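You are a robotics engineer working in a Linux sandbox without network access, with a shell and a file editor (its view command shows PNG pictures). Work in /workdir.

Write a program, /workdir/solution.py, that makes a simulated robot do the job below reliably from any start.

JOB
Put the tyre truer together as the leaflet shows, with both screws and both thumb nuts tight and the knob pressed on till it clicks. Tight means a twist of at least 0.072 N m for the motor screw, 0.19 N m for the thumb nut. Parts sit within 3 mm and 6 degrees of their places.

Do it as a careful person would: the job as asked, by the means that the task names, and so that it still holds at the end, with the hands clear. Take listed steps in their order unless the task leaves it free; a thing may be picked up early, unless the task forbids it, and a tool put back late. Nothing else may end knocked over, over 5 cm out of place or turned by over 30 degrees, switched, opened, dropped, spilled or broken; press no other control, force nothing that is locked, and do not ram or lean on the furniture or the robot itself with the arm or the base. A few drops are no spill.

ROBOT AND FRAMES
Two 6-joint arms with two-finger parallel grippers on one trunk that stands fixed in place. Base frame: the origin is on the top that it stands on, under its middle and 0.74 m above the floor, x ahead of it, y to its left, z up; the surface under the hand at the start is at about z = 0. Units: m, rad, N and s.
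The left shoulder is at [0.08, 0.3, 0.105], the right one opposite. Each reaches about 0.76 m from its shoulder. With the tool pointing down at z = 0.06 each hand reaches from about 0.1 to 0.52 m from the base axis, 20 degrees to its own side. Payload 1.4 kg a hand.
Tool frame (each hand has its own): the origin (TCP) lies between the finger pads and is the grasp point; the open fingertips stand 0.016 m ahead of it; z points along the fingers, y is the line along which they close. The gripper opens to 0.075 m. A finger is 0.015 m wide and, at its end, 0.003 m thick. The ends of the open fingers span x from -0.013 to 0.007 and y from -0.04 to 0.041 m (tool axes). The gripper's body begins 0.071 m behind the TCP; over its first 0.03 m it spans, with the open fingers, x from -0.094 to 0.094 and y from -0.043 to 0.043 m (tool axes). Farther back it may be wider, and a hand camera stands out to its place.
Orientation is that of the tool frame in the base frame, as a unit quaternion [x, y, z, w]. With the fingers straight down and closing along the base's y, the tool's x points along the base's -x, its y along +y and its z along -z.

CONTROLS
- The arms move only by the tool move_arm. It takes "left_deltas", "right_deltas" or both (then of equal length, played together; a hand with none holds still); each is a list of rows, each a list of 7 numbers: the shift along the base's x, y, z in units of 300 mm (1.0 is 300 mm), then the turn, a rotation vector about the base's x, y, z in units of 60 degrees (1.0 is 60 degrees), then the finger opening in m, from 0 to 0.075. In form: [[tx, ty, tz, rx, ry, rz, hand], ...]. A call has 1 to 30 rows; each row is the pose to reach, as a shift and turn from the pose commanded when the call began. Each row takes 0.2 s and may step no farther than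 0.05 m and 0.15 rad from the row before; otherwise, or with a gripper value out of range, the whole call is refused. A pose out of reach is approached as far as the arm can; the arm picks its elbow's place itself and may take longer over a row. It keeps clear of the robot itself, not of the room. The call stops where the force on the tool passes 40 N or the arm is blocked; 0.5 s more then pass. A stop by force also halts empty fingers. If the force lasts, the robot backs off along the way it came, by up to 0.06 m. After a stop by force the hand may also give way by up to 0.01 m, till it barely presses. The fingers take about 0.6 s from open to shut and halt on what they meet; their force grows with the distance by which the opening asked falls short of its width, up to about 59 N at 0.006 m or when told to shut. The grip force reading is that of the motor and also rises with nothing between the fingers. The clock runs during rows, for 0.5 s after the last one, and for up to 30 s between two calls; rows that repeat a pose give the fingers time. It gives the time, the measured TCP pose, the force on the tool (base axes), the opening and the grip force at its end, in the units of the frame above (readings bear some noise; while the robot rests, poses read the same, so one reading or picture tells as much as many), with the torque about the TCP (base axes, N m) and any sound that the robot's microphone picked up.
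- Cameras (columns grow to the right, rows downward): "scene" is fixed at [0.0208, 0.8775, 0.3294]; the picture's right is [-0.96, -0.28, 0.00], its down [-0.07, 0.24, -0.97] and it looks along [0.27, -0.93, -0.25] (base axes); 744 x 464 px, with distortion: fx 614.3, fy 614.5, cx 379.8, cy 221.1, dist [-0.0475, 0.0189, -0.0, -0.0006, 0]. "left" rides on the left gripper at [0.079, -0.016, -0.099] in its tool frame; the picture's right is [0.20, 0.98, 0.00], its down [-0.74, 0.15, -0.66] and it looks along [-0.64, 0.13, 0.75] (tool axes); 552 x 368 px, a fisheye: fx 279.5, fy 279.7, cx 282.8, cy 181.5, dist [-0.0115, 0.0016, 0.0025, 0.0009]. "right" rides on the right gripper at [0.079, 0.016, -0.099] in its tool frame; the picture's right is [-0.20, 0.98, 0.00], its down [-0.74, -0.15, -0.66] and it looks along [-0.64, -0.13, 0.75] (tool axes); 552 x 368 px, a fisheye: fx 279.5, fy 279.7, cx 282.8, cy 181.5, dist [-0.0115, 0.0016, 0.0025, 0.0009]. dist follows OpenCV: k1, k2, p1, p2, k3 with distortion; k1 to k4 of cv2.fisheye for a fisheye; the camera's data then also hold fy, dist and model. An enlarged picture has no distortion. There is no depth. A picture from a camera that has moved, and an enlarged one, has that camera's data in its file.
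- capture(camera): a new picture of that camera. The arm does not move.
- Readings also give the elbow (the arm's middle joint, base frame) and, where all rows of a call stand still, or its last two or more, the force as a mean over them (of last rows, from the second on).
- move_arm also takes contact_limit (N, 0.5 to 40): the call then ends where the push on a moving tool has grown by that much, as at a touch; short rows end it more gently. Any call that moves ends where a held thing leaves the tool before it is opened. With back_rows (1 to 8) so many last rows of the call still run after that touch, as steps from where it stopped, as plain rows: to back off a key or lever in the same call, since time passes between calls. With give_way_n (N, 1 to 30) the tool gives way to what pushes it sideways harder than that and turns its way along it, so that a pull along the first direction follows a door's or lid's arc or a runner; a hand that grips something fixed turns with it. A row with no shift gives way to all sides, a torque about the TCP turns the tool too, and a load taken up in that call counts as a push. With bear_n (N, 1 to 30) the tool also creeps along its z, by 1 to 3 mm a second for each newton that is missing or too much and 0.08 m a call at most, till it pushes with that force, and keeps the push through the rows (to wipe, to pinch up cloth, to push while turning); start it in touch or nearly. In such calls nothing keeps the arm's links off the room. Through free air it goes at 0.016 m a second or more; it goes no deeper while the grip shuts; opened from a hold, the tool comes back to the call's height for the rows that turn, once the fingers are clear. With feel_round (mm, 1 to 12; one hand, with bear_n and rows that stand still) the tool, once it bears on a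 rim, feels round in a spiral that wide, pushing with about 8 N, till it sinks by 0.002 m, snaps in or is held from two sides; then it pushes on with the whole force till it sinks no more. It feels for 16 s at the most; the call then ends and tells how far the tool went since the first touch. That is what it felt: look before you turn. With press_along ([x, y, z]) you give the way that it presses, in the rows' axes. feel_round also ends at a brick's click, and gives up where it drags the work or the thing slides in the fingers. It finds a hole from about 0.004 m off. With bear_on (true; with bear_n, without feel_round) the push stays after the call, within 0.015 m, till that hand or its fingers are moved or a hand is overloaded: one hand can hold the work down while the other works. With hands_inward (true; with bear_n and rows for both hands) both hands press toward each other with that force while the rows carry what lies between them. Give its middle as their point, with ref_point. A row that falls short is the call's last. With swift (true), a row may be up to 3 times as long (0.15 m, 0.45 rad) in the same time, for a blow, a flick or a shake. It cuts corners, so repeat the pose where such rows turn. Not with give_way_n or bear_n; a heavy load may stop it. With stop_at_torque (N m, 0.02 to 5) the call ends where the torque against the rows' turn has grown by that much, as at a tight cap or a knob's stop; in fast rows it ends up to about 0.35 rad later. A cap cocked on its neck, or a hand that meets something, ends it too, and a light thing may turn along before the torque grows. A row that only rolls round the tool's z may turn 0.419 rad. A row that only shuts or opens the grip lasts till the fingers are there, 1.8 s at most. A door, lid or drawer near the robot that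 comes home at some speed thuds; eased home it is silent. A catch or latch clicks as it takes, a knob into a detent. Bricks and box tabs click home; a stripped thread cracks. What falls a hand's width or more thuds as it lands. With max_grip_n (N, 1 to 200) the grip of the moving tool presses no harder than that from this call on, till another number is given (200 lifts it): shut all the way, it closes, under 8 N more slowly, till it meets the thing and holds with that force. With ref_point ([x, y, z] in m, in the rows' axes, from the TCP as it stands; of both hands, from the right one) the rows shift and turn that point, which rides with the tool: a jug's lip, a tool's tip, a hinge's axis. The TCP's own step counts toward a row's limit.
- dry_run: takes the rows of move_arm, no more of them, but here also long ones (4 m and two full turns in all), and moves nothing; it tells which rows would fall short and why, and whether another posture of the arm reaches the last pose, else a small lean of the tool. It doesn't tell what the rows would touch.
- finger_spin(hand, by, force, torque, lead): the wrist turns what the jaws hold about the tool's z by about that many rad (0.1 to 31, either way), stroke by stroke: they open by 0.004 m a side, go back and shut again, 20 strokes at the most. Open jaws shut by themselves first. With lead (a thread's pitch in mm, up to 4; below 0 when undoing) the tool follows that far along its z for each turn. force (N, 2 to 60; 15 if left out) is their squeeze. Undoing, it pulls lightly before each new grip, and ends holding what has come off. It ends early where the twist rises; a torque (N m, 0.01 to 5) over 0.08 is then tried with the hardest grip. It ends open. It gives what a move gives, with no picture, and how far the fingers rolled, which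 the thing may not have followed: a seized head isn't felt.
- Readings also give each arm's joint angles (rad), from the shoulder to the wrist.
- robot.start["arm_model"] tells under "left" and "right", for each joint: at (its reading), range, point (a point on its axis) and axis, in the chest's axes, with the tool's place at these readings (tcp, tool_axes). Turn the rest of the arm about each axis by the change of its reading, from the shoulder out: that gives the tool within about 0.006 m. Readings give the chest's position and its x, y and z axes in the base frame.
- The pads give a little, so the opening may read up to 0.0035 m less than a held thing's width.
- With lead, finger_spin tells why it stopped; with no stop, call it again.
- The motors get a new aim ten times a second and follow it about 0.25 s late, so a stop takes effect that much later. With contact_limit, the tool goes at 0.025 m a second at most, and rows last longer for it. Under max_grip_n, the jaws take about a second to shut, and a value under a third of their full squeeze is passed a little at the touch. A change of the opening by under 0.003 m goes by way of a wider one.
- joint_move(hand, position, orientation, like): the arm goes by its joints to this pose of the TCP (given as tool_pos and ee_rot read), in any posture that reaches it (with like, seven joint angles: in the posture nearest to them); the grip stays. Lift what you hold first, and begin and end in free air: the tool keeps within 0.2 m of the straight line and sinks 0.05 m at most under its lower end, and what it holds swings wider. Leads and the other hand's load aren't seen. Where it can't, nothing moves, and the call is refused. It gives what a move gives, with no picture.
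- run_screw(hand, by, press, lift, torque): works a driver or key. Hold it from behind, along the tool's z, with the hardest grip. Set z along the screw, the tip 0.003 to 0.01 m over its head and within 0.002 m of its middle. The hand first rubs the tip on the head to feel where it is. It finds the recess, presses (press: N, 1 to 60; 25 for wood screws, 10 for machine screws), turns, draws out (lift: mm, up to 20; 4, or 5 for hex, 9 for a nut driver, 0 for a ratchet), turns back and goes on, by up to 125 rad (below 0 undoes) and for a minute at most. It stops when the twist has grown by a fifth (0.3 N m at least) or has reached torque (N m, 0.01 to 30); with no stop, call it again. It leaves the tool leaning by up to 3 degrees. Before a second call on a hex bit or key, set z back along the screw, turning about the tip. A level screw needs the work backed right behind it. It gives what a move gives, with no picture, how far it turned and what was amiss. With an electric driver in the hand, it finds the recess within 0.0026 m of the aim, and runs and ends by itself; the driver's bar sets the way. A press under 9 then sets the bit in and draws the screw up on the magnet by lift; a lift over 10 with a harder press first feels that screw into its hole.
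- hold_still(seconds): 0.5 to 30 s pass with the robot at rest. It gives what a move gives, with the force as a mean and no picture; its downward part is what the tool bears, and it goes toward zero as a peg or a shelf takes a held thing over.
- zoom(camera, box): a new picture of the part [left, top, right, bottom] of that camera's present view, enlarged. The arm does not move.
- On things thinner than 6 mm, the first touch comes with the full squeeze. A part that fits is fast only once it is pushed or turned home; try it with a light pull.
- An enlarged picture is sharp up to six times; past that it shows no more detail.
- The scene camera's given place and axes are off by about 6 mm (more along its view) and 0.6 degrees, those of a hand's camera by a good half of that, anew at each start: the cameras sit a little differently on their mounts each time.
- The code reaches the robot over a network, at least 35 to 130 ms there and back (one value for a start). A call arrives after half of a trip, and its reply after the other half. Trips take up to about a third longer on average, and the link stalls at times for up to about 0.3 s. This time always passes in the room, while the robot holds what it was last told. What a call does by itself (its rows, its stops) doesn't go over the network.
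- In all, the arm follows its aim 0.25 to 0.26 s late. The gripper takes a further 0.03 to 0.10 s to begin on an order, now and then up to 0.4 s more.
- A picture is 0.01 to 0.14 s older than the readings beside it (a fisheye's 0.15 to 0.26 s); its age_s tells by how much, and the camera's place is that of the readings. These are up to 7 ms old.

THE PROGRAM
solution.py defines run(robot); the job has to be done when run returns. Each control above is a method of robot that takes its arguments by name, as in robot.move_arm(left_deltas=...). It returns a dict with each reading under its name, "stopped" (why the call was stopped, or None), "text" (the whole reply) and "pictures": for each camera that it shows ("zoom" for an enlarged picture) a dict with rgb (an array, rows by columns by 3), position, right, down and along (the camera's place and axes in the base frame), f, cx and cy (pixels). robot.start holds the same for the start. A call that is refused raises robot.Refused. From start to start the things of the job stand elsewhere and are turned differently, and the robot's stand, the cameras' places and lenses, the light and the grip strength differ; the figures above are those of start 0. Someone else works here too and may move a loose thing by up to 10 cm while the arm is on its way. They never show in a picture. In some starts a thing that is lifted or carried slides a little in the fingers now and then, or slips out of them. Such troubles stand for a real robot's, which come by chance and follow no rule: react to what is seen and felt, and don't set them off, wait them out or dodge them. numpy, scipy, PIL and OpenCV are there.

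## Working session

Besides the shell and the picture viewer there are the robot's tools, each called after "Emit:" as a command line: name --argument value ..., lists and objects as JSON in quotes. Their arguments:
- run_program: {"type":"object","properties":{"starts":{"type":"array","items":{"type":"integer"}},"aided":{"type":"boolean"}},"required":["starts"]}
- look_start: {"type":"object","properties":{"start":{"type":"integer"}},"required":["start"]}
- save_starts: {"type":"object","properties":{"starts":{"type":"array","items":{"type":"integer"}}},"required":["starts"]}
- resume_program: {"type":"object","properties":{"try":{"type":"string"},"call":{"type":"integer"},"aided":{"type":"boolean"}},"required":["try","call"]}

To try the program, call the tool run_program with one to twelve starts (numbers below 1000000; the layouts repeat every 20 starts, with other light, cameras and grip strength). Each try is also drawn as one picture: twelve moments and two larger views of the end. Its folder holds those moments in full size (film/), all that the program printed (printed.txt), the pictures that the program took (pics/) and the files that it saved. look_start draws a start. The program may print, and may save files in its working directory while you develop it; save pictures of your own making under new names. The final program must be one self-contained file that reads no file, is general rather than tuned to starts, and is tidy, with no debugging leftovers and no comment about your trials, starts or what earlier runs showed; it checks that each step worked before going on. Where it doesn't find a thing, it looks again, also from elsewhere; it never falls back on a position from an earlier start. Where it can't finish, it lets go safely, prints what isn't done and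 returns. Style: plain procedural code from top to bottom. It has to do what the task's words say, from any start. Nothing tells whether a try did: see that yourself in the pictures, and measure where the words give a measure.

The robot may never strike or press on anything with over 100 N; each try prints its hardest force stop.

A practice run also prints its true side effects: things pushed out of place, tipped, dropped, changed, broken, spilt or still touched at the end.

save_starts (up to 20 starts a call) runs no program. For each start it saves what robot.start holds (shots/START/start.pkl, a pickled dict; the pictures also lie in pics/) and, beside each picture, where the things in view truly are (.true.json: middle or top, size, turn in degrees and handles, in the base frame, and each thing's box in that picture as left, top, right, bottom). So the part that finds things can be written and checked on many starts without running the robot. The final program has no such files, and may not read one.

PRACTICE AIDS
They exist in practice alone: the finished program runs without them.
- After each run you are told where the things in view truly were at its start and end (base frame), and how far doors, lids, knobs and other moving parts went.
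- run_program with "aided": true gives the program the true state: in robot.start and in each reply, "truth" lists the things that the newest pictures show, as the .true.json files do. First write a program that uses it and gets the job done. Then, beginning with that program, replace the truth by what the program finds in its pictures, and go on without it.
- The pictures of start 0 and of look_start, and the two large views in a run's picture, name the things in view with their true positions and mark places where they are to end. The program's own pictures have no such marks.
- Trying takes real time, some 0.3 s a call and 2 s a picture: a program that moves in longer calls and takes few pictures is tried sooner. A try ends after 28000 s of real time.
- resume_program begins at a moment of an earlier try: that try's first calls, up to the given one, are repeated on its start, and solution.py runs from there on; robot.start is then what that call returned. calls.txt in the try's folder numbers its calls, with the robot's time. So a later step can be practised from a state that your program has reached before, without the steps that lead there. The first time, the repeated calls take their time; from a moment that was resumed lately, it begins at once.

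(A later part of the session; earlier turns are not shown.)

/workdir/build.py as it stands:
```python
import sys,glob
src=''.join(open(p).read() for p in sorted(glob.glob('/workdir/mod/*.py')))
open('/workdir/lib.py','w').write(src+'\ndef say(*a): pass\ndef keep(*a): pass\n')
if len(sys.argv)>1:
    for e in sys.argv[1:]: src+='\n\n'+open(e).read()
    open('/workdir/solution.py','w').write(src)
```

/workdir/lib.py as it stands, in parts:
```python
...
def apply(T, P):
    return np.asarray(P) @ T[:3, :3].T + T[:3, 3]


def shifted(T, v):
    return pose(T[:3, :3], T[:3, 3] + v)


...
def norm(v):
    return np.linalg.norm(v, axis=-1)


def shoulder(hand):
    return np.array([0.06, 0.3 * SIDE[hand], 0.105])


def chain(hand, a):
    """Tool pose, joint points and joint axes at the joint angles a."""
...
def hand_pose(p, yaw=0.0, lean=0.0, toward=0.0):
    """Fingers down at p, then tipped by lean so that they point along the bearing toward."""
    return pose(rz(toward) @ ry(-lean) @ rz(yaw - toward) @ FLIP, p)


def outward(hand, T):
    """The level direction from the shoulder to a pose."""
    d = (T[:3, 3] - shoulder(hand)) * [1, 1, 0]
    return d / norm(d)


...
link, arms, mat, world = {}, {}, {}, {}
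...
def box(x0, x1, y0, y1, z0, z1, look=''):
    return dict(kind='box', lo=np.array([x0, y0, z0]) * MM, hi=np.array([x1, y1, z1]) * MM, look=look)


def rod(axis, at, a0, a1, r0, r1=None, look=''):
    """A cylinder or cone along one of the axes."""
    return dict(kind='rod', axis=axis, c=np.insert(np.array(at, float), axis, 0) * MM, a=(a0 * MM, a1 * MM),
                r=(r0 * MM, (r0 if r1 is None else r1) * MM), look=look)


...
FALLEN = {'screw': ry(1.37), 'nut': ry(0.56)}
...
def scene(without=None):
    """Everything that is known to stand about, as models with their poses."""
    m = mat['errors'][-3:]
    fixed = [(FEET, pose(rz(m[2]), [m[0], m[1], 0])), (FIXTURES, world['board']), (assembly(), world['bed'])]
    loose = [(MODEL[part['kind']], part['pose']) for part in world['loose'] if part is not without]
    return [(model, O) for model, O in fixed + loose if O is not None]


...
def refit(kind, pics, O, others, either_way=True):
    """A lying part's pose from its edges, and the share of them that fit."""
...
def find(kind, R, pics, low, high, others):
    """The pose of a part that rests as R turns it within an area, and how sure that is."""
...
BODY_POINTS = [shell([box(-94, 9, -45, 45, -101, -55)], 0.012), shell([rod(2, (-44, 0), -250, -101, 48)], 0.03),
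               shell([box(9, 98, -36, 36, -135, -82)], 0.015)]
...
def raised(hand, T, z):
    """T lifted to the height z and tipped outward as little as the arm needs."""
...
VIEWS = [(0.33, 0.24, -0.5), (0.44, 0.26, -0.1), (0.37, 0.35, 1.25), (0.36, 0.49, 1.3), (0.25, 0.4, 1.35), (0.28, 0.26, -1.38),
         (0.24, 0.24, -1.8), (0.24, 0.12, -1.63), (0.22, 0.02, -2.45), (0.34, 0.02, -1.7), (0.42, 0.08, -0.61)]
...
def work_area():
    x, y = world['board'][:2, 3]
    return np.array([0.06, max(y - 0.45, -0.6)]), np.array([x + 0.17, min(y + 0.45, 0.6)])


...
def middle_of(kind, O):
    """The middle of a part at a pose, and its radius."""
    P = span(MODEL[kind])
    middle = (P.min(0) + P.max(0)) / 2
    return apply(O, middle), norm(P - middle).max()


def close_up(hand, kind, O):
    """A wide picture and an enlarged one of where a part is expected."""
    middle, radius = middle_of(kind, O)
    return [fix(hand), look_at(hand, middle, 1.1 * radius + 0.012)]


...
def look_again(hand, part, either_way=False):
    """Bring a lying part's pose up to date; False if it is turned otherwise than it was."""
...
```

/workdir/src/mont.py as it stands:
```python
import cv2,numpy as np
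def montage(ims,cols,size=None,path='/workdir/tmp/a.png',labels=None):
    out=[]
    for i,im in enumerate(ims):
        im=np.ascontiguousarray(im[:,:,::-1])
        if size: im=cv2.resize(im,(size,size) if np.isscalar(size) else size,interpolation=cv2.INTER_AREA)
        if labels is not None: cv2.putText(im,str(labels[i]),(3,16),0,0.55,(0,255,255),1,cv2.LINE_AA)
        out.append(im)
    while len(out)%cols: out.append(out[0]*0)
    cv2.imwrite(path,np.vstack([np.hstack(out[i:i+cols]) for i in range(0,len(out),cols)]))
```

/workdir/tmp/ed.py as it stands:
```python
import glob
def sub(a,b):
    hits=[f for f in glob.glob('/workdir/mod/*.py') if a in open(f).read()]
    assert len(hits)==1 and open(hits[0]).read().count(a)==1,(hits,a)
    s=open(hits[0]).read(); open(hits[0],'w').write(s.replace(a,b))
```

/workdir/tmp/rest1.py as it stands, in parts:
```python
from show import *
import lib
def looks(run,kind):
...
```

```bash
cd /workdir/tmp; sed -i 's/^import lib$/import lib,time/' rest1.py; python rest1.py nut,screw 036_start32 036_start33 036_start35 036_start36 038_start10 038_start9 038_start11 038_start12 2>&1 | cut -c1-170
```

```text
036_start32 nut 104 0.77 tilt 0 | 0.82 [0.92 0.72] 0.1s | 0.60 [0.92 0.29] 0.2s | 0.66 [0.79 0.52] 0.1s
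036_start32 nut 126 0.75 tilt 0 | 0.79 [0.85 0.74] 0.1s | 0.62 [0.81 0.43] 0.3s | 0.64 [0.7  0.58] 0.1s
036_start32 screw 41 0.91 tilt 0 | 0.93 [0.95 0.91] 0.1s | 0.59 [0.67 0.51] 0.3s | 0.80 [0.86 0.73] 0.1s
036_start32 screw 66 0.83 tilt 0 | 0.83 [0.83 0.83] 0.1s | 0.54 [0.59 0.49] 0.3s | 0.71 [0.76 0.65] 0.1s
036_start33 nut 106 0.72 tilt 0 | 0.80 [0.83 0.76] 0.1s | 0.62 [0.8  0.44] 0.3s | 0.63 [0.7  0.55] 0.1s
036_start33 nut 127 0.86 tilt 30 | 0.58 [0.38 0.77] 0.2s | 0.43 [0.38 0.47] 0.2s | 0.42 [0.39 0.45] 0.1s
036_start33 screw 44 0.83 tilt 0 | 0.87 [0.91 0.83] 0.1s | 0.56 [0.66 0.46] 0.3s | 0.69 [0.86 0.52] 0.1s
036_start33 screw 67 0.97 tilt 0 | 0.86 [0.74 0.97] 0.1s | 0.61 [0.72 0.49] 0.1s | 0.54 [0.48 0.59] 0.1s
036_start35 nut 105 0.72 tilt 0 | 0.83 [0.91 0.74] 0.1s | 0.71 [0.88 0.54] 0.2s | 0.69 [0.79 0.58] 0.1s
036_start35 nut 126 0.74 tilt 0 | 0.81 [0.85 0.76] 0.1s | 0.71 [0.8  0.61] 0.2s | 0.65 [0.69 0.62] 0.1s
036_start35 screw 43 0.90 tilt 0 | 0.90 [0.9 0.9] 0.1s | 0.66 [0.83 0.49] 0.1s | 0.41 [0.44 0.38] 0.1s
036_start35 screw 65 0.96 tilt 0 | 0.95 [0.93 0.96] 0.1s | 0.58 [0.65 0.5 ] 0.2s | 0.78 [0.9  0.67] 0.1s
036_start36 nut 105 0.78 tilt 0 | 0.80 [0.86 0.74] 0.1s | 0.62 [0.79 0.44] 0.2s | 0.64 [0.69 0.58] 0.1s
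036_start36 nut 127 0.78 tilt 0 | 0.84 [0.91 0.76] 0.1s | 0.69 [0.85 0.53] 0.2s | 0.61 [0.74 0.48] 0.1s
036_start36 screw 40 0.87 tilt 0 | 0.85 [0.84 0.87] 0.1s | 0.59 [0.7  0.48] 0.3s | 0.56 [0.64 0.48] 0.1s
036_start36 screw 63 0.90 tilt 0 | 0.80 [0.7 0.9] 0.1s | 0.57 [0.71 0.43] 0.2s | 0.53 [0.45 0.61] 0.1s
036_start36 screw 68 0.97 tilt 0 | 0.85 [0.74 0.97] 0.1s | 0.61 [0.71 0.51] 0.2s | 0.49 [0.43 0.55] 0.1s
038_start10 screw 31 0.94 tilt 0 | 0.82 [0.7  0.94] 0.1s | 0.58 [0.69 0.46] 0.2s | 0.52 [0.42 0.62] 0.1s
038_start10 screw 56 0.51 tilt 0 | 0.61 [0.75 0.47] 0.1s | 0.47 [0.51 0.42] 0.3s | 0.72 [0.55 0.89] 0.1s
038_start10 screw 81 0.94 tilt 0 | 0.90 [0.86 0.94] 0.1s | 0.69 [0.8  0.57] 0.2s | 0.48 [0.51 0.45] 0.1s
038_start10 screw 88 0.42 tilt 0 | 0.65 [0.89 0.42] 0.1s | 0.72 [0.89 0.55] 0.1s | 0.84 [0.78 0.89] 0.1s
038_start10 screw 111 0.44 tilt 0 | 0.64 [0.86 0.42] 0.1s | 0.69 [0.83 0.55] 0.2s | 0.82 [0.77 0.88] 0.1s
038_start10 screw 134 0.64 tilt 0 | 0.74 [0.83 0.64] 0.1s | 0.53 [0.59 0.47] 0.3s | 0.73 [0.77 0.7 ] 0.1s
038_start10 screw 159 0.59 tilt 78 | 0.64 [0.8  0.48] 0.1s | 0.70 [0.78 0.62] 0.2s | 0.81 [0.75 0.86] 0.1s
038_start10 screw 186 0.39 tilt 78 | 0.62 [0.73 0.51] 0.1s | 0.52 [0.7  0.34] 0.1s | 0.78 [0.58 0.98] 0.1s
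038_start9 screw 36 0.99 tilt 0 | 0.87 [0.75 0.98] 0.1s | 0.64 [0.69 0.58] 0.2s | 0.51 [0.43 0.6 ] 0.1s
038_start9 screw 62 0.84 tilt 0 | 0.77 [0.7  0.85] 0.1s | 0.55 [0.63 0.48] 0.2s | 0.48 [0.45 0.51] 0.1s
038_start9 screw 69 0.91 tilt 78 | 0.51 [0.62 0.39] 0.1s | 0.86 [0.8  0.91] 0.1s | 0.48 [0.5  0.47] 0.1s
038_start9 screw 73 0.94 tilt 78 | 0.00  0.0s | 0.00  0.0s | 0.00  0.0s
038_start9 screw 78 0.96 tilt 0 | 0.90 [0.85 0.96] 0.1s | 0.66 [0.79 0.54] 0.2s | 0.47 [0.42 0.53] 0.1s
038_start9 screw 105 0.79 tilt 78 | 0.50 [0.61 0.38] 0.1s | 0.81 [0.8  0.82] 0.1s | 0.56 [0.59 0.53] 0.1s
038_start9 screw 110 0.95 tilt 78 | 0.00  0.0s | 0.00  0.0s | 0.00  0.0s
038_start9 screw 136 0.92 tilt 0 | 0.87 [0.83 0.92] 0.1s | 0.65 [0.72 0.57] 0.3s | 0.48 [0.55 0.4 ] 0.1s
038_start9 screw 164 0.94 tilt 0 | 0.89 [0.84 0.94] 0.1s | 0.52 [0.6  0.44] 0.3s | 0.76 [0.85 0.67] 0.1s
038_start11 screw 30 0.92 tilt 0 | 0.86 [0.79 0.92] 0.1s | 0.64 [0.74 0.53] 0.1s | 0.56 [0.52 0.6 ] 0.1s
038_start11 screw 55 0.00 tilt 0 | 0.00  0.0s | 0.00  0.0s | 0.00  0.0s
038_start11 screw 78 0.74 tilt 78 | 0.59 [0.65 0.53] 0.1s | 0.70 [0.88 0.53] 0.1s | 0.41 [0.39 0.44] 0.1s
038_start11 screw 82 0.92 tilt 78 | 0.00  0.0s | 0.00  0.0s | 0.00  0.0s
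038_start11 screw 86 0.90 tilt 0 | 0.89 [0.89 0.9 ] 0.1s | 0.68 [0.8  0.57] 0.2s | 0.48 [0.42 0.54] 0.1s
038_start11 screw 93 0.92 tilt 78 | 0.00  0.0s | 0.00  0.0s | 0.00  0.0s
038_start11 screw 97 0.91 tilt 0 | 0.91 [0.91 0.91] 0.1s | 0.68 [0.79 0.57] 0.2s | 0.40 [0.4  0.39] 0.1s
038_start11 screw 122 0.86 tilt 78 | 0.00  0.0s | 0.00  0.0s | 0.00  0.0s
038_start11 screw 128 0.90 tilt 0 | 0.89 [0.87 0.91] 0.1s | 0.65 [0.79 0.51] 0.2s | 0.55 [0.52 0.57] 0.1s
038_start12 screw 31 0.90 tilt 0 | 0.91 [0.92 0.9 ] 0.1s | 0.60 [0.71 0.49] 0.3s | 0.74 [0.84 0.65] 0.1s
038_start12 screw 56 0.80 tilt 0 | 0.76 [0.72 0.8 ] 0.1s | 0.57 [0.67 0.47] 0.2s | 0.59 [0.62 0.57] 0.1s
038_start12 screw 63 0.78 tilt 78 | 0.58 [0.65 0.51] 0.1s | 0.85 [0.88 0.82] 0.1s | 0.40 [0.32 0.48] 0.1s
038_start12 screw 68 0.92 tilt 78 | 0.00  0.0s | 0.00  0.0s | 0.00  0.0s
038_start12 screw 72 0.96 tilt 0 | 0.85 [0.75 0.96] 0.1s | 0.62 [0.67 0.57] 0.2s | 0.55 [0.45 0.65] 0.1s
038_start12 screw 97 0.74 tilt 78 | 0.53 [0.68 0.37] 0.1s | 0.76 [0.83 0.69] 0.1s | 0.55 [0.63 0.47] 0.1s
038_start12 screw 101 0.95 tilt 78 | 0.00  0.0s | 0.00  0.0s | 0.00  0.0s
038_start12 screw 108 0.94 tilt 0 | 0.92 [0.9  0.94] 0.1s | 0.70 [0.8  0.59] 0.1s | 0.47 [0.48 0.46] 0.1s
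```

```bash
cd /workdir/tmp; python - <<'E'
from show import *
for h,a in [('right',[-0.02,-0.36,0.87,-0.78,0,0.02]),('left',[-0.7,-0.49,0.74,-0.25,0.12,-0.26]),('right',[0.33,-0.48,0.78,-0.29,-0.34,0.23]),('right',[-0.03,-0.4,0.86,-0.77,0,0.03]),('right',[-0.12,-0.49,0.92,-0.9,0,0.07])]:
    T,at,ax=chain(h,np.array(a));s=shoulder(h)
    print(h,T[:3,3]*1e3,'r',round(norm((T[:3,3]-s)[:2])*1e3),[ (round(norm((apply(T,P)-s)[:,:2]).min()*1e3), round(apply(T,P)[norm((apply(T,P)-s)[:,:2]).argmin(),2]*1e3)) for P in BODY_POINTS],'cam',(apply(T,[.079,0,-.099])-s)*1e3)
for h in ['left']:
  for x,y,yaw in VIEWS+[(0.25,0.42,0.5)]:
    for sh in ((0,0,0),(0.02, 0.04, 0.2), (-0.03, -0.03, -0.2)):
      T=hand_pose([x+sh[0],y+sh[1],.17 if sh[0]==0 else .15],yaw+sh[2]);s=shoulder(h)
      print(round(min(norm((apply(T,P)-s)[:,:2]).min() for P in BODY_POINTS)*1e3),end=' ')
    print()
E
grep -B4 "meet the robot" /workdir/runs/038_start12/log.txt | cut -c1-200 | head -20; grep -h "travel" /workdir/runs/036_start32/log.txt | head -12
```

```text
right [ 251.81 -304.72   41.32] r 192 [(156, 136), (121, 281), (61, 145)] cam [89.27 -4.25 10.66]
left [160.74 255.89  97.51] r 110 [(87, 147), (100, 196), (6, 230)] cam [47.7  11.43 93.23]
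right [ 180.17 -327.53   96.9 ] r 123 [(86, 146), (102, 214), (8, 221)] cam [ 43.15 -36.96  92.  ]
right [ 254.72 -307.16   50.7 ] r 195 [(155, 144), (115, 288), (60, 149)] cam [89.29 -6.37 15.9 ]
right [ 271.35 -328.58   56.04] r 213 [(159, 142), (97, 277), (65, 132)] cam [ 96.42 -20.29   3.61]
173 187 152 
284 300 257 
247 282 205 
261 308 213 
134 177 87 
172 186 155 
144 156 129 
170 158 176 
277 254 291 
313 295 322 
323 322 312 
126 166 81 
619     look screw [-0.32 -0.08 -0.    0.    0.   -0.  ] 0.88 True
619     at grasp [-0.28  0.74 -0.37  1.27  1.09  1.08]
622   gripped screw 7.7 57.5
624       in hand [-0.18 -0.48  0.26 26.2  -1.02 -0.02] 0.87
627 CUT None {'right hand out of reach, approached as far as the arm can': "row 5 (row 5: the arm would meet the robot's body; short by 0.002 m and 0.175 rad)"} aim [-0.12 -0.99  1.26 -1.16 -0.01  0.0
4   travel left z 0.16 to [330. 240. 170.] t 4.7
11   travel left z 0.17 to [440. 260. 170.] t 7.0
18   travel left z 0.17 to [370. 350. 170.] t 9.9
22   travel left z 0.17 to [360. 460. 170.] t 11.6
29   travel left z 0.17 to [250. 400. 170.] t 13.8
39   travel left z 0.17 to [280. 260. 170.] t 22.6
42   travel left z 0.17 to [240. 240. 170.] t 24.5
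50   travel left z 0.17 to [240. 120. 170.] t 26.7
55   travel left z 0.17 to [220.  20. 170.] t 28.8
60   travel left z 0.17 to [340.  20. 170.] t 31.7
68   travel left z 0.17 to [420.  80. 170.] t 34.5
72   travel left z 0.17 to [250. 420. 170.] t 37.8
```

```bash
cd /workdir/tmp; python - <<'E'
from ed import sub
sub('''    box(20, 100, 300 * s - 102, 300 * s + 102, 0, 8), rod(2, (60, 300 * s), 0, 150, 45)])]''',
'''    box(20, 100, 300 * s - 102, 300 * s + 102, 0, 8), rod(2, (60, 300 * s), 0, 60, 45), rod(2, (60, 300 * s), 60, 170, 68)])]''')
sub('''def bulk(hand, jaws):''','''def past_shoulder(hand, T):
    """T moved outward as far as it takes for the hand's camera to pass its own shoulder."""
    camera = (T @ arms[hand]['mount'])[:3, 3]
    return shifted(T, outward(hand, T) * max(0.125 - norm((camera - shoulder(hand))[:2]), 0))


def bulk(hand, jaws):''')
sub("        across = [T if T[2, 3] > z else raised(hand, T, z) for T in across]","        across = [past_shoulder(hand, T if T[2, 3] > z else raised(hand, T, z)) for T in across]")
sub('''def look_again(hand, part, either_way=False):
    """Bring a lying part's pose up to date; False if it is turned otherwise than it was."""
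    kind, old = part['kind'], part['pose']
    pics = close_up(hand, kind, old)
    O, share = refit(kind, pics[1:], old, scene(part), either_way)
''','''def look_again(hand, part, any_way=False):
    """Bring a lying part's pose up to date; False if it is turned otherwise than it was."""
    kind, old, others = part['kind'], part['pose'], scene(part)
    pics, middle = close_up(hand, kind, old), middle_of(kind, old)[0][:2]
    O, share = refit(kind, pics[1:], old, others, any_way)
    for R in rests(kind) if any_way and kind in FALLEN else ():
        guess = find(kind, R, pics[1:], middle - 0.012, middle + 0.012, others)[0]
        other, better = (O, share) if guess is None else refit(kind, pics[1:], guess, others)
        if better > share + 0.08:
            O, share = other, better
''')
sub("max((find(kind, R, pics, *work_area(), scene()) for R in rests(kind)[:1 + fallen]), key=lambda found: found[1])",
    "max((find(kind, R, pics, *work_area(), scene()) for R in rests(kind)[:1 + fallen]), key=lambda found: found[1])")
E
cd ..; python build.py; cd tmp; timeout 550 python pl.py 'range(20)' 2>&1 | cut -c1-260
```

```text
 0 |kn l0 0.0>0.5 |mo l1 0.5>0.3 |sc l1 0.1>2.3 l9 Sl180 |sc l0 0.9>2.0 l0 Sl150 |sp r0 0.3>0.9 |cl l25 0.3>0.8 |nu r0 0.0>0.4 l1 0.2>0.2 Sl195 |nu r3 0.5>0.8 Sl195 |bl r0 0.0>0.3 l15 0.6>1.8 7s
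 1 |kn r0 0.0>0.5 |mo l0 0.3>0.5 r0 0.0>0.1 |sc l4 0.2>2.9 l17 Sr172 |sc r0 0.0>1.2 l0 Sr188 |sp r0 0.2>0.1 |cl r7 0.2>0.2 |nu r0 0.1>0.1 Sr195 |nu r0 0.0>0.1 Sr195 |bl r0 0.0>0.3 r35 0.3>1.6 9s
 2 |kn l0 0.0>0.7 |mo l8 0.4>0.3 l3 0.2>1.7 |sc l3 1.0>3.2 l17 Sr120 |sc r0 0.0>1.4 l0 Sr188 |sp r0 0.5>0.3 |cl r7 0.0>0.3 r38 0.4>0.6 |nu l1 0.1>0.5 Sl195 |nu r2 0.2>0.3 Sr165 |bl r36 0.4>1.8 8s
 3 |kn l0 0.0>0.7 |mo l7 0.0>0.4 r1 0.1>0.3 |sc r4 1.6>2.5 l17 Sr172 |sc l5 1.0>3.6 l26 Sr180 |sp r0 0.3>0.3 |cl r0 0.0>0.3 r38 0.4>0.6 |nu r2 0.1>0.4 Sl180 |nu r2 1.6>0.2 Sr195 |bl r35 0.5>1.9 8s
 4 |kn r0 0.6>0.6 |mo l1 0.9>0.5 r0 0.0>0.1 |sc r0 0.2>1.3 l0 Sr180 |sc r0 0.4>1.3 l0 Sr195 |sp r0 0.2>0.1 |cl r7 0.0>0.3 |nu r0 0.4>0.1 Sr195 |nu r0 0.0>0.1 Sr195 |bl r35 0.7>1.6 6s
 5 |kn l0 0.1>0.3 |mo l0 0.0>0.2 |sc l0 0.0>1.3 l0 Sl172 |sc l0 0.5>1.4 l0 Sl195 |sp l0 0.0>0.1 |cl r38 0.4>0.8 |nu l2 0.9>0.1 Sl195 |nu l0 0.2>0.1 Sl195 |bl r36 0.6>2.0 7s
 6 |kn l0 0.3>0.7 |mo l7 0.1>1.0 r1 0.1>0.3 |sc l4 0.6>3.0 l17 Sr172 |sc r0 0.2>1.4 l0 Sr180 |sp r0 0.0>0.3 |cl r8 0.0>0.6 |nu r2 0.4>0.5 Sl195 |nu r0 0.1>0.2 Sr195 |bl r0 0.2>0.3 r35 0.3>1.7 7s
 7 |kn l0 0.2>0.5 |mo r1 0.2>0.4 |sc l4 0.5>2.7 l17 Sl135 |sc l2 0.0>2.8 l9 Sr172 |sp r0 0.1>0.3 |cl r0 0.0>0.3 r38 0.4>0.6 |nu r3 0.5>0.6 Sl195 |nu r2 0.1>0.4 Sl195 |bl r36 0.3>1.9 8s
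 8 |kn l0 0.0>0.5 |mo l1 0.0>0.5 |sc l1 0.1>2.5 l9 Sl135 |sc l0 0.0>2.3 l0 Sl127 |sp r0 0.6>0.6 |cl r0 0.1>0.3 l15 0.8>0.5 |nu l0 0.0>0.3 Sl195 |nu r3 0.2>0.5 Sl195 |bl r1 0.2>0.4 r38 0.4>2.2 7s
 9 |kn l0 0.0>0.6 |mo l7 0.2>0.4 r3 1.0>1.1 |sc r0 0.4>1.3 l0 Sr172 |sc r0 0.1>1.2 l0 Sr188 |sp r0 0.0>0.1 |cl r0 0.1>0.3 r7 0.0>0.3 |nu r0 0.0>0.2 Sr195 |nu r0 0.1>0.1 Sr195 |bl r35 0.3>1.6 9s
10 |kn l0 0.0>0.4 |mo l1 0.2>0.3 |sc l0 0.0>1.6 l0 Sr158 |sc r0 0.6>1.3 l0 Sl195 |sp r0 0.2>0.2 |cl r8 0.0>0.5 |nu r2 0.0>0.4 Sl195 |nu r0 0.0>0.2 Sl195 |bl r35 0.3>1.7 8s
11 |kn l0 0.0>0.4 |mo l1 0.1>0.3 |sc l0 0.1>1.6 l0 Sl180 |sc l0 0.1>1.6 l0 Sl195 |sp r0 0.1>0.9 |cl r0 0.0>0.3 l1 0.4>0.4 |nu r0 0.1>0.4 l0 0.3>0.1 Sl195 |nu l1 0.1>0.2 Sl195 |bl r9 0.6>0.4 l28 0.9>1.6 8s
12 |kn l0 0.0>0.6 |mo r1 0.7>0.3 |sc l4 0.2>3.0 l17 Sr165 |sc l4 0.5>3.6 l17 Sr180 |sp r0 0.3>0.3 |cl r8 0.1>0.6 |nu r2 0.0>0.4 Sl188 |nu r0 0.0>0.2 Sr195 |bl r35 0.3>1.7 7s
13 |kn r0 0.0>0.5 |mo l9 0.2>0.5 r0 0.0>0.1 |sc l4 0.5>2.9 l17 Sr172 |sc r0 0.2>1.2 l0 Sr188 |sp r0 0.0>0.1 |cl r7 0.0>0.2 |nu r0 0.0>0.1 Sr195 |nu l7 0.2>1.5 r0 0.1>0.1 Sr195 |bl r35 0.3>1.6 11s
14 |kn l0 0.1>0.4 |mo l1 1.7>0.3 |sc l0 0.0>1.5 l0 Sr165 |sc r0 0.2>1.3 l0 Sl195 |sp r0 0.1>0.4 |cl r38 0.4>0.6 |nu l0 0.0>0.1 Sl195 |nu r1 0.1>0.4 Sl195 |bl r0 0.1>0.3 r36 0.3>1.9 9s
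15 |kn l0 0.4>0.7 |mo l3 0.2>0.5 r1 0.2>0.3 |sc l4 0.2>3.1 l17 Sr172 |sc r0 0.0>1.4 l0 Sr180 |sp r0 0.1>0.3 |cl r8 0.1>0.6 |nu r2 0.2>0.5 Sl195 |nu r0 0.0>0.2 Sr195 |bl r35 0.3>1.7 7s
16 |kn l2 0.3>1.3 |mo r0 0.2>0.3 |sc l0 0.0>0.4 r0 0.1>1.5 l0 Sr172 |sc r2 1.0>1.8 l9 Sr188 |sp r0 0.3>0.2 |cl r8 0.1>0.4 |nu r1 0.0>0.3 Sr195 |nu r0 0.0>0.1 Sr195 |bl r21 1.0>1.6 7s
17 |kn l0 0.2>0.5 |mo l7 0.0>0.3 l1 0.0>0.5 |sc l1 0.0>2.6 l9 Sl135 |sc r0 0.0>1.6 l0 Sr158 |sp r0 0.1>0.5 |cl l29 1.4>0.8 |nu l0 0.0>0.3 Sl195 |nu r2 0.1>0.4 Sl195 |bl r36 0.3>2.0 7s
18 |kn l0 0.0>0.6 |mo r1 0.3>0.3 |sc r1 1.1>2.3 l9 Sr165 |sc r0 0.0>1.4 l0 Sr180 |sp r0 0.1>0.3 |cl r22 0.4>1.1 |nu r3 0.2>0.5 Sl195 |nu l3 0.3>0.7 Sr195 |bl r35 0.3>1.8 7s
19 |kn l0 0.5>0.4 |mo l1 0.2>0.3 |sc l0 0.3>1.4 l0 Sr158 |sc r0 0.0>1.3 l0 Sl195 |sp r0 0.1>0.3 |cl r0 0.0>0.3 r8 0.0>0.6 |nu r2 0.1>0.4 Sl195 |nu r0 0.0>0.2 Sl195 |bl l19 1.5>2.4 9s
```

```bash
cd /workdir; python build.py exp/dev.py
```

```text
(no output)
```

Emit:
run_program --starts '[40,41,42,43,48,49,50,51,52,53,57,67]'

```text
start 40: the program ran to its end; ended at 1986 s after 1138 calls; force stops 0; side effects: none; picture: runs/039_start40/film.png
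truly, at the start (base frame, m): truer motor middle [0.389, 0.254, 0.027], turned 161.0 degrees; wheel spindle middle [0.475, -0.292, 0.021], turned -177.0 degrees; spindle clamp middle [0.195, 0.158, 0.013], turned 172.0 degrees; abrasive block middle [0.274, -0.212, 0.025], turned -9.0 degrees; motor screw middle [0.464, 0.151, 0.014], turned 57.0 degrees; motor screw middle [0.291, 0.353, 0.014], turned 135.0 degrees; thumb nut middle [0.357, -0.308, 0.013], turned -19.0 degrees; thumb nut middle [0.458, -0.184, 0.013], turned -9.0 degrees; speed knob middle [0.255, 0.203, 0.014], turned -146.0 degrees; stubby screwdriver middle [0.389, 0.371, 0.054], turned 76.0 degrees; truer bed middle [0.378, 0.075, 0.043], turned -90.0 degrees; truer work board middle [0.37, 0.075, 0.02], turned -90.0 degrees; truer leaflet middle [0.645, 0.058, 0.133], turned -91.0 degrees
truly, at the end (base frame, m): truer motor middle [0.354, 0.033, 0.043], turned -108.0 degrees; wheel spindle middle [0.324, 0.079, 0.048], turned -109.0 degrees; spindle clamp middle [0.329, 0.078, 0.063], turned -109.0 degrees; abrasive block middle [0.301, 0.087, 0.041], turned -109.0 degrees; motor screw middle [0.377, 0.041, 0.023], turned -88.0 degrees; motor screw middle [0.364, 0.003, 0.023], turned -96.0 degrees; thumb nut middle [0.342, 0.1, 0.08], turned 1.0 degrees; thumb nut middle [0.325, 0.051, 0.08], turned -17.0 degrees; speed knob middle [0.39, 0.116, 0.05], turned 59.0 degrees; stubby screwdriver middle [0.387, 0.371, 0.054], turned 22.0 degrees; truer bed middle [0.334, 0.075, 0.043], turned -109.0 degrees; truer work board middle [0.369, 0.075, 0.02], turned -90.0 degrees

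start 41: the program ran to its end; ended at 1432 s after 787 calls; force stops 0; side effects: none; picture: runs/039_start41/film.png
truly, at the start (base frame, m): truer motor middle [0.424, 0.092, 0.027], turned -116.0 degrees; wheel spindle middle [0.434, -0.346, 0.021], turned 173.0 degrees; spindle clamp middle [0.434, -0.229, 0.016], turned -99.0 degrees; abrasive block middle [0.218, -0.372, 0.025], turned -63.0 degrees; motor screw middle [0.26, 0.244, 0.014], turned 44.0 degrees; thumb nut middle [0.206, -0.012, 0.013], turned 77.0 degrees; thumb nut middle [0.343, -0.348, 0.013], turned 126.0 degrees; speed knob middle [0.167, -0.086, 0.014], turned -151.0 degrees; stubby screwdriver middle [0.339, 0.221, 0.054], turned 76.0 degrees; truer bed middle [0.328, -0.075, 0.043], turned -90.0 degrees; truer work board middle [0.32, -0.075, 0.02], turned -90.0 degrees; truer leaflet middle [0.592, -0.075, 0.133], turned -90.0 degrees
truly, at the end (base frame, m): truer motor middle [0.36, -0.109, 0.043], turned -89.0 degrees; wheel spindle middle [0.317, -0.076, 0.048], turned 90.0 degrees; spindle clamp middle [0.321, -0.076, 0.063], turned -90.0 degrees; abrasive block middle [0.292, -0.076, 0.041], turned -90.0 degrees; motor screw middle [0.379, -0.094, 0.023], turned -64.0 degrees; motor screw middle [0.379, -0.134, 0.023], turned -179.0 degrees; thumb nut middle [0.327, -0.05, 0.08], turned -166.0 degrees; thumb nut middle [0.326, -0.102, 0.08], turned 19.0 degrees; speed knob middle [0.367, -0.019, 0.05], turned 150.0 degrees; stubby screwdriver middle [0.337, 0.221, 0.054], turned 22.0 degrees; truer bed middle [0.327, -0.076, 0.043], turned -90.0 degrees; truer work board middle [0.32, -0.075, 0.02], turned -90.0 degrees; red tape gun middle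 [0.149, 0.742, 0.029], turned 2.0 degrees

start 42: the program ran to its end; ended at 1648 s after 913 calls; force stops 0; side effects: none; picture: runs/039_start42/film.png
truly, at the start (base frame, m): truer motor middle [0.459, 0.155, 0.027], turned 45.0 degrees; wheel spindle middle [0.488, -0.146, 0.021], turned -88.0 degrees; spindle clamp middle [0.229, -0.284, 0.016], turned 153.0 degrees; abrasive block middle [0.188, -0.138, 0.024], turned -152.0 degrees; motor screw middle [0.511, 0.081, 0.014], turned 45.0 degrees; motor screw middle [0.273, -0.063, 0.014], turned 131.0 degrees; thumb nut middle [0.256, 0.077, 0.013], turned -94.0 degrees; thumb nut middle [0.425, -0.424, 0.013], turned 68.0 degrees; speed knob middle [0.283, 0.258, 0.014], turned -144.0 degrees; stubby screwdriver middle [0.389, 0.271, 0.054], turned 76.0 degrees; truer bed middle [0.378, -0.025, 0.043], turned -90.0 degrees; truer work board middle [0.37, -0.025, 0.02], turned -90.0 degrees; truer leaflet middle [0.645, 0.002, 0.133], turned -90.0 degrees
truly, at the end (base frame, m): truer motor middle [0.41, -0.058, 0.043], turned -89.0 degrees; wheel spindle middle [0.366, -0.025, 0.048], turned -90.0 degrees; spindle clamp middle [0.371, -0.025, 0.063], turned -90.0 degrees; abrasive block middle [0.341, -0.025, 0.041], turned -90.0 degrees; motor screw middle [0.429, -0.043, 0.023], turned -18.0 degrees; motor screw middle [0.429, -0.083, 0.023], turned 12.0 degrees; thumb nut middle [0.376, 0.001, 0.08], turned 92.0 degrees; thumb nut middle [0.376, -0.051, 0.08], turned -38.0 degrees; speed knob middle [0.416, 0.032, 0.05], turned 5.0 degrees; stubby screwdriver middle [0.387, 0.271, 0.054], turned 22.0 degrees; red tape gun middle [0.199, 0.792, 0.029], turned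 2.0 degrees; truer bed middle [0.377, -0.025, 0.043], turned -90.0 degrees; truer work board middle [0.37, -0.025, 0.02], turned -90.0 degrees

start 43: the program ran to its end; ended at 542 s after 319 calls; force stops 0; side effects: truer screw1 is still touched; picture: runs/039_start43/film.png
truly, at the start (base frame, m): truer motor middle [0.284, 0.218, 0.027], turned -28.0 degrees; wheel spindle middle [0.483, -0.254, 0.021], turned 49.0 degrees; spindle clamp middle [0.27, -0.246, 0.016], turned -33.0 degrees; abrasive block middle [0.459, -0.383, 0.025], turned 68.0 degrees; motor screw middle [0.375, 0.114, 0.014], turned 92.0 degrees; motor screw middle [0.52, 0.145, 0.014], turned 63.0 degrees; thumb nut middle [0.234, -0.137, 0.013], turned 95.0 degrees; thumb nut middle [0.504, -0.014, 0.013], turned 73.0 degrees; stubby screwdriver middle [0.388, 0.271, 0.054], turned 64.0 degrees; truer bed middle [0.378, -0.025, 0.043], turned -90.0 degrees; truer work board middle [0.37, -0.025, 0.02], turned -90.0 degrees; truer leaflet middle [0.642, -0.025, 0.133], turned -90.0 degrees
truly, at the end (base frame, m): truer motor middle [0.411, -0.058, 0.043], turned -88.0 degrees; wheel spindle middle [0.48, -0.252, 0.021], turned 49.0 degrees; spindle clamp middle [0.27, -0.246, 0.016], turned -33.0 degrees; abrasive block middle [0.459, -0.383, 0.025], turned 68.0 degrees; motor screw middle [0.43, -0.043, 0.023], turned 165.0 degrees; motor screw middle [0.43, -0.082, 0.037], turned 48.0 degrees; thumb nut middle [0.234, -0.137, 0.013], turned 95.0 degrees; thumb nut middle [0.504, -0.014, 0.013], turned 73.0 degrees; speed knob middle [0.417, 0.032, 0.05], turned -66.0 degrees; truer bed middle [0.378, -0.025, 0.043], turned -90.0 degrees; truer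 work board middle [0.37, -0.025, 0.02], turned -90.0 degrees; truer leaflet middle [0.642, -0.025, 0.133], turned -90.0 degrees; stubby screwdriver middle [0.388, 0.271, 0.054], turned 51.0 degrees
Not done: screw, spindle, clamp, nut, nut, block (there is no room to put the screw down).
The hands are not clear yet (there is no room to put the screw down).
The hands are not clear yet (there is no room to put the screw down).
The hands are not clear yet (there is no room to put the screw down).

start 48: the program ran to its end; ended at 1735 s after 1015 calls; force stops 0; side effects: none; picture: runs/039_start48/film.png
truly, at the start (base frame, m): truer motor middle [0.223, 0.22, 0.027], turned 156.0 degrees; wheel spindle middle [0.477, -0.19, 0.021], turned -152.0 degrees; spindle clamp middle [0.37, -0.215, 0.016], turned 60.0 degrees; abrasive block middle [0.463, -0.326, 0.025], turned 2.0 degrees; motor screw middle [0.319, 0.348, 0.014], turned 174.0 degrees; motor screw middle [0.255, 0.137, 0.014], turned -104.0 degrees; thumb nut middle [0.197, -0.175, 0.009], turned 122.0 degrees; thumb nut middle [0.219, 0.048, 0.013], turned -61.0 degrees; speed knob middle [0.255, 0.34, 0.014], turned -112.0 degrees; stubby screwdriver middle [0.389, 0.321, 0.054], turned 76.0 degrees; truer bed middle [0.378, 0.025, 0.043], turned -90.0 degrees; truer work board middle [0.37, 0.025, 0.02], turned -90.0 degrees; truer leaflet middle [0.642, 0.025, 0.133], turned -90.0 degrees
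truly, at the end (base frame, m): truer motor middle [0.409, -0.011, 0.043], turned -91.0 degrees; wheel spindle middle [0.366, 0.023, 0.048], turned 89.0 degrees; spindle clamp middle [0.37, 0.023, 0.063], turned -91.0 degrees; abrasive block middle [0.341, 0.023, 0.041], turned -91.0 degrees; motor screw middle [0.428, -0.036, 0.023], turned -95.0 degrees; motor screw middle [0.428, 0.004, 0.023], turned 178.0 degrees; thumb nut middle [0.375, -0.003, 0.08], turned 25.0 degrees; thumb nut middle [0.376, 0.049, 0.08], turned 112.0 degrees; speed knob middle [0.417, 0.079, 0.05], turned -53.0 degrees; stubby screwdriver middle [0.388, 0.322, 0.054], turned 23.0 degrees; truer work board middle [0.37, 0.025, 0.02], turned -90.0 degrees; truer bed middle [0.377, 0.022, 0.043], turned -91.0 degrees; red tape gun middle [0.199, 0.842, 0.029], turned 2.0 degrees

start 49: the program ran to its end; ended at 1619 s after 918 calls; force stops 0; side effects: none; picture: runs/039_start49/film.png
truly, at the start (base frame, m): truer motor middle [0.416, 0.141, 0.027], turned 16.0 degrees; wheel spindle middle [0.17, -0.156, 0.021], turned 57.0 degrees; spindle clamp middle [0.359, -0.443, 0.016], turned 22.0 degrees; abrasive block middle [0.376, -0.363, 0.025], turned 168.0 degrees; motor screw middle [0.425, -0.067, 0.014], turned -137.0 degrees; thumb nut middle [0.192, -0.02, 0.013], turned -106.0 degrees; thumb nut middle [0.18, -0.329, 0.013], turned -86.0 degrees; speed knob middle [0.2, 0.148, 0.014], turned -17.0 degrees; stubby screwdriver middle [0.339, 0.221, 0.054], turned 76.0 degrees; truer bed middle [0.328, -0.075, 0.043], turned -90.0 degrees; truer work board middle [0.32, -0.075, 0.02], turned -90.0 degrees; truer leaflet middle [0.592, -0.075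, 0.133], turned -90.0 degrees
truly, at the end (base frame, m): truer motor middle [0.359, -0.11, 0.043], turned -89.0 degrees; wheel spindle middle [0.315, -0.077, 0.048], turned -90.0 degrees; spindle clamp middle [0.319, -0.077, 0.063], turned -90.0 degrees; abrasive block middle [0.29, -0.077, 0.041], turned -90.0 degrees; motor screw middle [0.378, -0.135, 0.023], turned 167.0 degrees; motor screw middle [0.378, -0.095, 0.023], turned -179.0 degrees; thumb nut middle [0.325, -0.051, 0.08], turned 9.0 degrees; thumb nut middle [0.325, -0.103, 0.08], turned 104.0 degrees; speed knob middle [0.365, -0.02, 0.05], turned 43.0 degrees; stubby screwdriver middle [0.337, 0.221, 0.054], turned 23.0 degrees; truer bed middle [0.326, -0.077, 0.043], turned -90.0 degrees; truer work board middle [0.32, -0.075, 0.02], turned -90.0 degrees; red tape gun middle [0.149, 0.742, 0.029], turned 2.0 degrees

start 50: the program ran to its end; ended at 1497 s after 805 calls; force stops 0; side effects: none; picture: runs/039_start50/film.png
truly, at the start (base frame, m): truer motor middle [0.421, 0.266, 0.027], turned 174.0 degrees; wheel spindle middle [0.138, -0.076, 0.016], turned 25.0 degrees; spindle clamp middle [0.274, -0.36, 0.016], turned 123.0 degrees; abrasive block middle [0.425, -0.261, 0.025], turned -147.0 degrees; motor screw middle [0.473, -0.062, 0.014], turned -179.0 degrees; motor screw middle [0.327, 0.224, 0.014], turned -11.0 degrees; thumb nut middle [0.236, -0.223, 0.013], turned -114.0 degrees; thumb nut middle [0.202, -0.157, 0.013], turned 103.0 degrees; speed knob middle [0.349, 0.178, 0.014], turned -90.0 degrees; stubby screwdriver middle [0.339, 0.321, 0.054], turned 76.0 degrees; truer bed middle [0.328, 0.025, 0.043], turned -90.0 degrees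; truer work board middle [0.32, 0.025, 0.02], turned -90.0 degrees; truer leaflet middle [0.592, 0.025, 0.133], turned -90.0 degrees
truly, at the end (base frame, m): truer motor middle [0.359, -0.008, 0.043], turned -89.0 degrees; wheel spindle middle [0.315, 0.025, 0.048], turned -90.0 degrees; spindle clamp middle [0.32, 0.025, 0.063], turned -91.0 degrees; abrasive block middle [0.29, 0.025, 0.041], turned -90.0 degrees; motor screw middle [0.378, -0.033, 0.023], turned 166.0 degrees; motor screw middle [0.378, 0.007, 0.023], turned -32.0 degrees; thumb nut middle [0.325, -0.001, 0.08], turned 156.0 degrees; thumb nut middle [0.325, 0.051, 0.08], turned -154.0 degrees; speed knob middle [0.365, 0.082, 0.05], turned 180.0 degrees; stubby screwdriver middle [0.337, 0.321, 0.054], turned 23.0 degrees; truer work board middle [0.32, 0.025, 0.02], turned -90.0 degrees; truer bed middle [0.326, 0.025, 0.043], turned -90.0 degrees; red tape gun middle [0.149, 0.842, 0.029], turned 2.0 degrees

start 51: the program ran to its end; ended at 1620 s after 948 calls; force stops 0; side effects: none; picture: runs/039_start51/film.png
truly, at the start (base frame, m): truer motor middle [0.402, 0.222, 0.027], turned -4.0 degrees; wheel spindle middle [0.383, -0.226, 0.021], turned -46.0 degrees; spindle clamp middle [0.285, -0.253, 0.016], turned -63.0 degrees; abrasive block middle [0.506, -0.254, 0.025], turned -76.0 degrees; motor screw middle [0.386, 0.269, 0.014], turned -155.0 degrees; thumb nut middle [0.395, -0.334, 0.013], turned 95.0 degrees; thumb nut middle [0.262, 0.071, 0.013], turned 165.0 degrees; speed knob middle [0.244, 0.151, 0.014], turned 46.0 degrees; stubby screwdriver middle [0.389, 0.371, 0.054], turned 76.0 degrees; truer bed middle [0.378, 0.075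, 0.043], turned -90.0 degrees; truer work board middle [0.37, 0.075, 0.02], turned -90.0 degrees; truer leaflet middle [0.647, 0.06, 0.133], turned -89.0 degrees
truly, at the end (base frame, m): truer motor middle [0.411, 0.041, 0.043], turned -91.0 degrees; wheel spindle middle [0.369, 0.076, 0.048], turned -91.0 degrees; spindle clamp middle [0.373, 0.076, 0.063], turned -91.0 degrees; abrasive block middle [0.343, 0.077, 0.041], turned -91.0 degrees; motor screw middle [0.43, 0.017, 0.023], turned -118.0 degrees; thumb nut middle [0.377, 0.05, 0.08], turned -7.0 degrees; thumb nut middle [0.379, 0.102, 0.08], turned -160.0 degrees; speed knob middle [0.419, 0.132, 0.05], turned -46.0 degrees; stubby screwdriver middle [0.387, 0.371, 0.054], turned 23.0 degrees; truer work board middle [0.37, 0.075, 0.02], turned -90.0 degrees; truer bed middle [0.379, 0.076, 0.043], turned -91.0 degrees

start 52: the program ran to its end; ended at 1383 s after 754 calls; force stops 0; side effects: none; picture: runs/039_start52/film.png
truly, at the start (base frame, m): truer motor middle [0.222, 0.071, 0.027], turned -136.0 degrees; wheel spindle middle [0.485, -0.228, 0.021], turned 104.0 degrees; spindle clamp middle [0.211, -0.165, 0.013], turned -170.0 degrees; abrasive block middle [0.396, -0.403, 0.025], turned -173.0 degrees; motor screw middle [0.318, 0.256, 0.014], turned -86.0 degrees; motor screw middle [0.474, 0.174, 0.014], turned 98.0 degrees; thumb nut middle [0.228, -0.263, 0.013], turned 111.0 degrees; thumb nut middle [0.26, -0.065, 0.013], turned -118.0 degrees; speed knob middle [0.322, 0.185, 0.014], turned 127.0 degrees; stubby screwdriver middle [0.389, 0.271, 0.054], turned 76.0 degrees; truer bed middle [0.378, -0.025, 0.043], turned -90.0 degrees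; truer work board middle [0.37, -0.025, 0.02], turned -90.0 degrees; truer leaflet middle [0.642, -0.025, 0.133], turned -90.0 degrees
truly, at the end (base frame, m): truer motor middle [0.411, -0.058, 0.043], turned -90.0 degrees; wheel spindle middle [0.368, -0.024, 0.048], turned 89.0 degrees; spindle clamp middle [0.372, -0.024, 0.063], turned -92.0 degrees; abrasive block middle [0.343, -0.022, 0.041], turned -91.0 degrees; motor screw middle [0.429, -0.083, 0.023], turned 81.0 degrees; motor screw middle [0.43, -0.043, 0.023], turned 46.0 degrees; thumb nut middle [0.377, -0.049, 0.08], turned 169.0 degrees; thumb nut middle [0.378, 0.003, 0.08], turned -164.0 degrees; speed knob middle [0.419, 0.033, 0.05], turned -70.0 degrees; stubby screwdriver middle [0.387, 0.271, 0.054], turned 23.0 degrees; red tape gun middle [0.199, 0.792, 0.029], turned 2.0 degrees; truer bed middle [0.379, -0.023, 0.043], turned -91.0 degrees; truer work board middle [0.37, -0.025, 0.02], turned -90.0 degrees

start 53: the program ran to its end; ended at 1439 s after 750 calls; force stops 0; side effects: none; picture: runs/039_start53/film.png
truly, at the start (base frame, m): truer motor middle [0.217, 0.25, 0.027], turned 30.0 degrees; wheel spindle middle [0.25, -0.383, 0.021], turned -92.0 degrees; spindle clamp middle [0.259, -0.245, 0.016], turned -90.0 degrees; abrasive block middle [0.324, -0.492, 0.025], turned -129.0 degrees; motor screw middle [0.198, 0.076, 0.014], turned 177.0 degrees; motor screw middle [0.464, 0.111, 0.014], turned -5.0 degrees; thumb nut middle [0.347, -0.405, 0.013], turned 49.0 degrees; thumb nut middle [0.146, 0.028, 0.009], turned -41.0 degrees; speed knob middle [0.165, -0.148, 0.014], turned 84.0 degrees; stubby screwdriver middle [0.339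, 0.221, 0.054], turned 76.0 degrees; truer bed middle [0.328, -0.075, 0.043], turned -90.0 degrees; truer work board middle [0.32, -0.075, 0.02], turned -90.0 degrees; truer leaflet middle [0.595, -0.101, 0.133], turned -91.0 degrees
truly, at the end (base frame, m): truer motor middle [0.361, -0.108, 0.043], turned -89.0 degrees; wheel spindle middle [0.317, -0.076, 0.048], turned -90.0 degrees; spindle clamp middle [0.322, -0.076, 0.063], turned -89.0 degrees; abrasive block middle [0.292, -0.075, 0.041], turned -90.0 degrees; motor screw middle [0.38, -0.133, 0.023], turned -91.0 degrees; motor screw middle [0.38, -0.093, 0.023], turned -96.0 degrees; thumb nut middle [0.327, -0.049, 0.08], turned 125.0 degrees; thumb nut middle [0.327, -0.101, 0.08], turned 144.0 degrees; speed knob middle [0.366, -0.018, 0.05], turned 9.0 degrees; stubby screwdriver middle [0.337, 0.221, 0.054], turned 22.0 degrees; truer bed middle [0.328, -0.075, 0.043], turned -89.0 degrees; truer work board middle [0.32, -0.075, 0.02], turned -90.0 degrees; red tape gun middle [0.149, 0.742, 0.029], turned 2.0 degrees

start 57: the program ran to its end; ended at 1637 s after 880 calls; force stops 0; side effects: none; picture: runs/039_start57/film.png
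truly, at the start (base frame, m): truer motor middle [0.192, 0.099, 0.026], turned -36.0 degrees; wheel spindle middle [0.409, -0.274, 0.021], turned 173.0 degrees; spindle clamp middle [0.51, 0.12, 0.016], turned -100.0 degrees; abrasive block middle [0.215, -0.227, 0.025], turned 127.0 degrees; motor screw middle [0.308, -0.135, 0.014], turned -49.0 degrees; motor screw middle [0.255, 0.259, 0.014], turned 0.0 degrees; thumb nut middle [0.226, 0.193, 0.013], turned -143.0 degrees; thumb nut middle [0.219, 0.009, 0.013], turned 88.0 degrees; speed knob middle [0.274, 0.199, 0.014], turned 90.0 degrees; stubby screwdriver middle [0.389, 0.321, 0.054], turned 76.0 degrees; truer bed middle [0.378, 0.025, 0.043], turned -90.0 degrees; truer work board middle [0.37, 0.025, 0.02], turned -90.0 degrees; truer leaflet middle [0.642, 0.025, 0.133], turned -90.0 degrees
truly, at the end (base frame, m): truer motor middle [0.415, -0.008, 0.043], turned -92.0 degrees; wheel spindle middle [0.373, 0.027, 0.048], turned -93.0 degrees; spindle clamp middle [0.377, 0.027, 0.063], turned -93.0 degrees; abrasive block middle [0.348, 0.028, 0.041], turned -93.0 degrees; motor screw middle [0.434, 0.006, 0.023], turned -5.0 degrees; thumb nut middle [0.384, 0.053, 0.08], turned 138.0 degrees; thumb nut middle [0.381, 0.001, 0.08], turned 71.0 degrees; speed knob middle [0.425, 0.082, 0.05], turned 49.0 degrees; stubby screwdriver middle [0.387, 0.321, 0.054], turned 22.0 degrees; truer work board middle [0.37, 0.025, 0.02], turned -90.0 degrees; red tape gun middle [0.199, 0.842, 0.029], turned 2.0 degrees; truer bed middle [0.383, 0.027, 0.043], turned -93.0 degrees

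start 67: the program ran to its end; ended at 1434 s after 847 calls; force stops 0; side effects: none; picture: runs/039_start67/film.png
truly, at the start (base frame, m): truer motor middle [0.203, 0.075, 0.027], turned 62.0 degrees; wheel spindle middle [0.39, -0.125, 0.021], turned 2.0 degrees; spindle clamp middle [0.36, -0.2, 0.016], turned 14.0 degrees; abrasive block middle [0.277, -0.273, 0.025], turned -76.0 degrees; motor screw middle [0.344, 0.305, 0.014], turned -151.0 degrees; thumb nut middle [0.495, -0.176, 0.013], turned 21.0 degrees; thumb nut middle [0.087, -0.083, 0.007], turned 23.0 degrees; speed knob middle [0.441, 0.171, 0.014], turned 5.0 degrees; stubby screwdriver middle [0.388, 0.321, 0.054], turned 67.0 degrees; truer bed middle [0.378, 0.025, 0.043], turned -90.0 degrees; truer work board middle [0.37, 0.025, 0.02], turned -90.0 degrees; truer leaflet middle [0.642, 0.025, 0.133], turned -90.0 degrees
truly, at the end (base frame, m): truer motor middle [0.406, -0.012, 0.043], turned -92.0 degrees; wheel spindle middle [0.39, -0.124, 0.021], turned 2.0 degrees; spindle clamp middle [0.36, -0.2, 0.016], turned 14.0 degrees; abrasive block middle [0.277, -0.273, 0.025], turned -77.0 degrees; motor screw middle [0.426, 0.002, 0.023], turned -24.0 degrees; motor screw middle [0.413, -0.039, 0.031], turned -119.0 degrees; thumb nut middle [0.495, -0.176, 0.013], turned 21.0 degrees; thumb nut middle [0.087, -0.083, 0.007], turned 23.0 degrees; speed knob middle [0.418, 0.078, 0.05], turned -134.0 degrees; stubby screwdriver middle [0.388, 0.321, 0.054], turned 51.0 degrees; truer work board middle [0.37, 0.025, 0.02], turned -90.0 degrees; truer bed middle [0.375, 0.023, 0.043], turned -94.0 degrees
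Not done: screw, spindle, clamp, nut, nut, block (a screw was not found).
```

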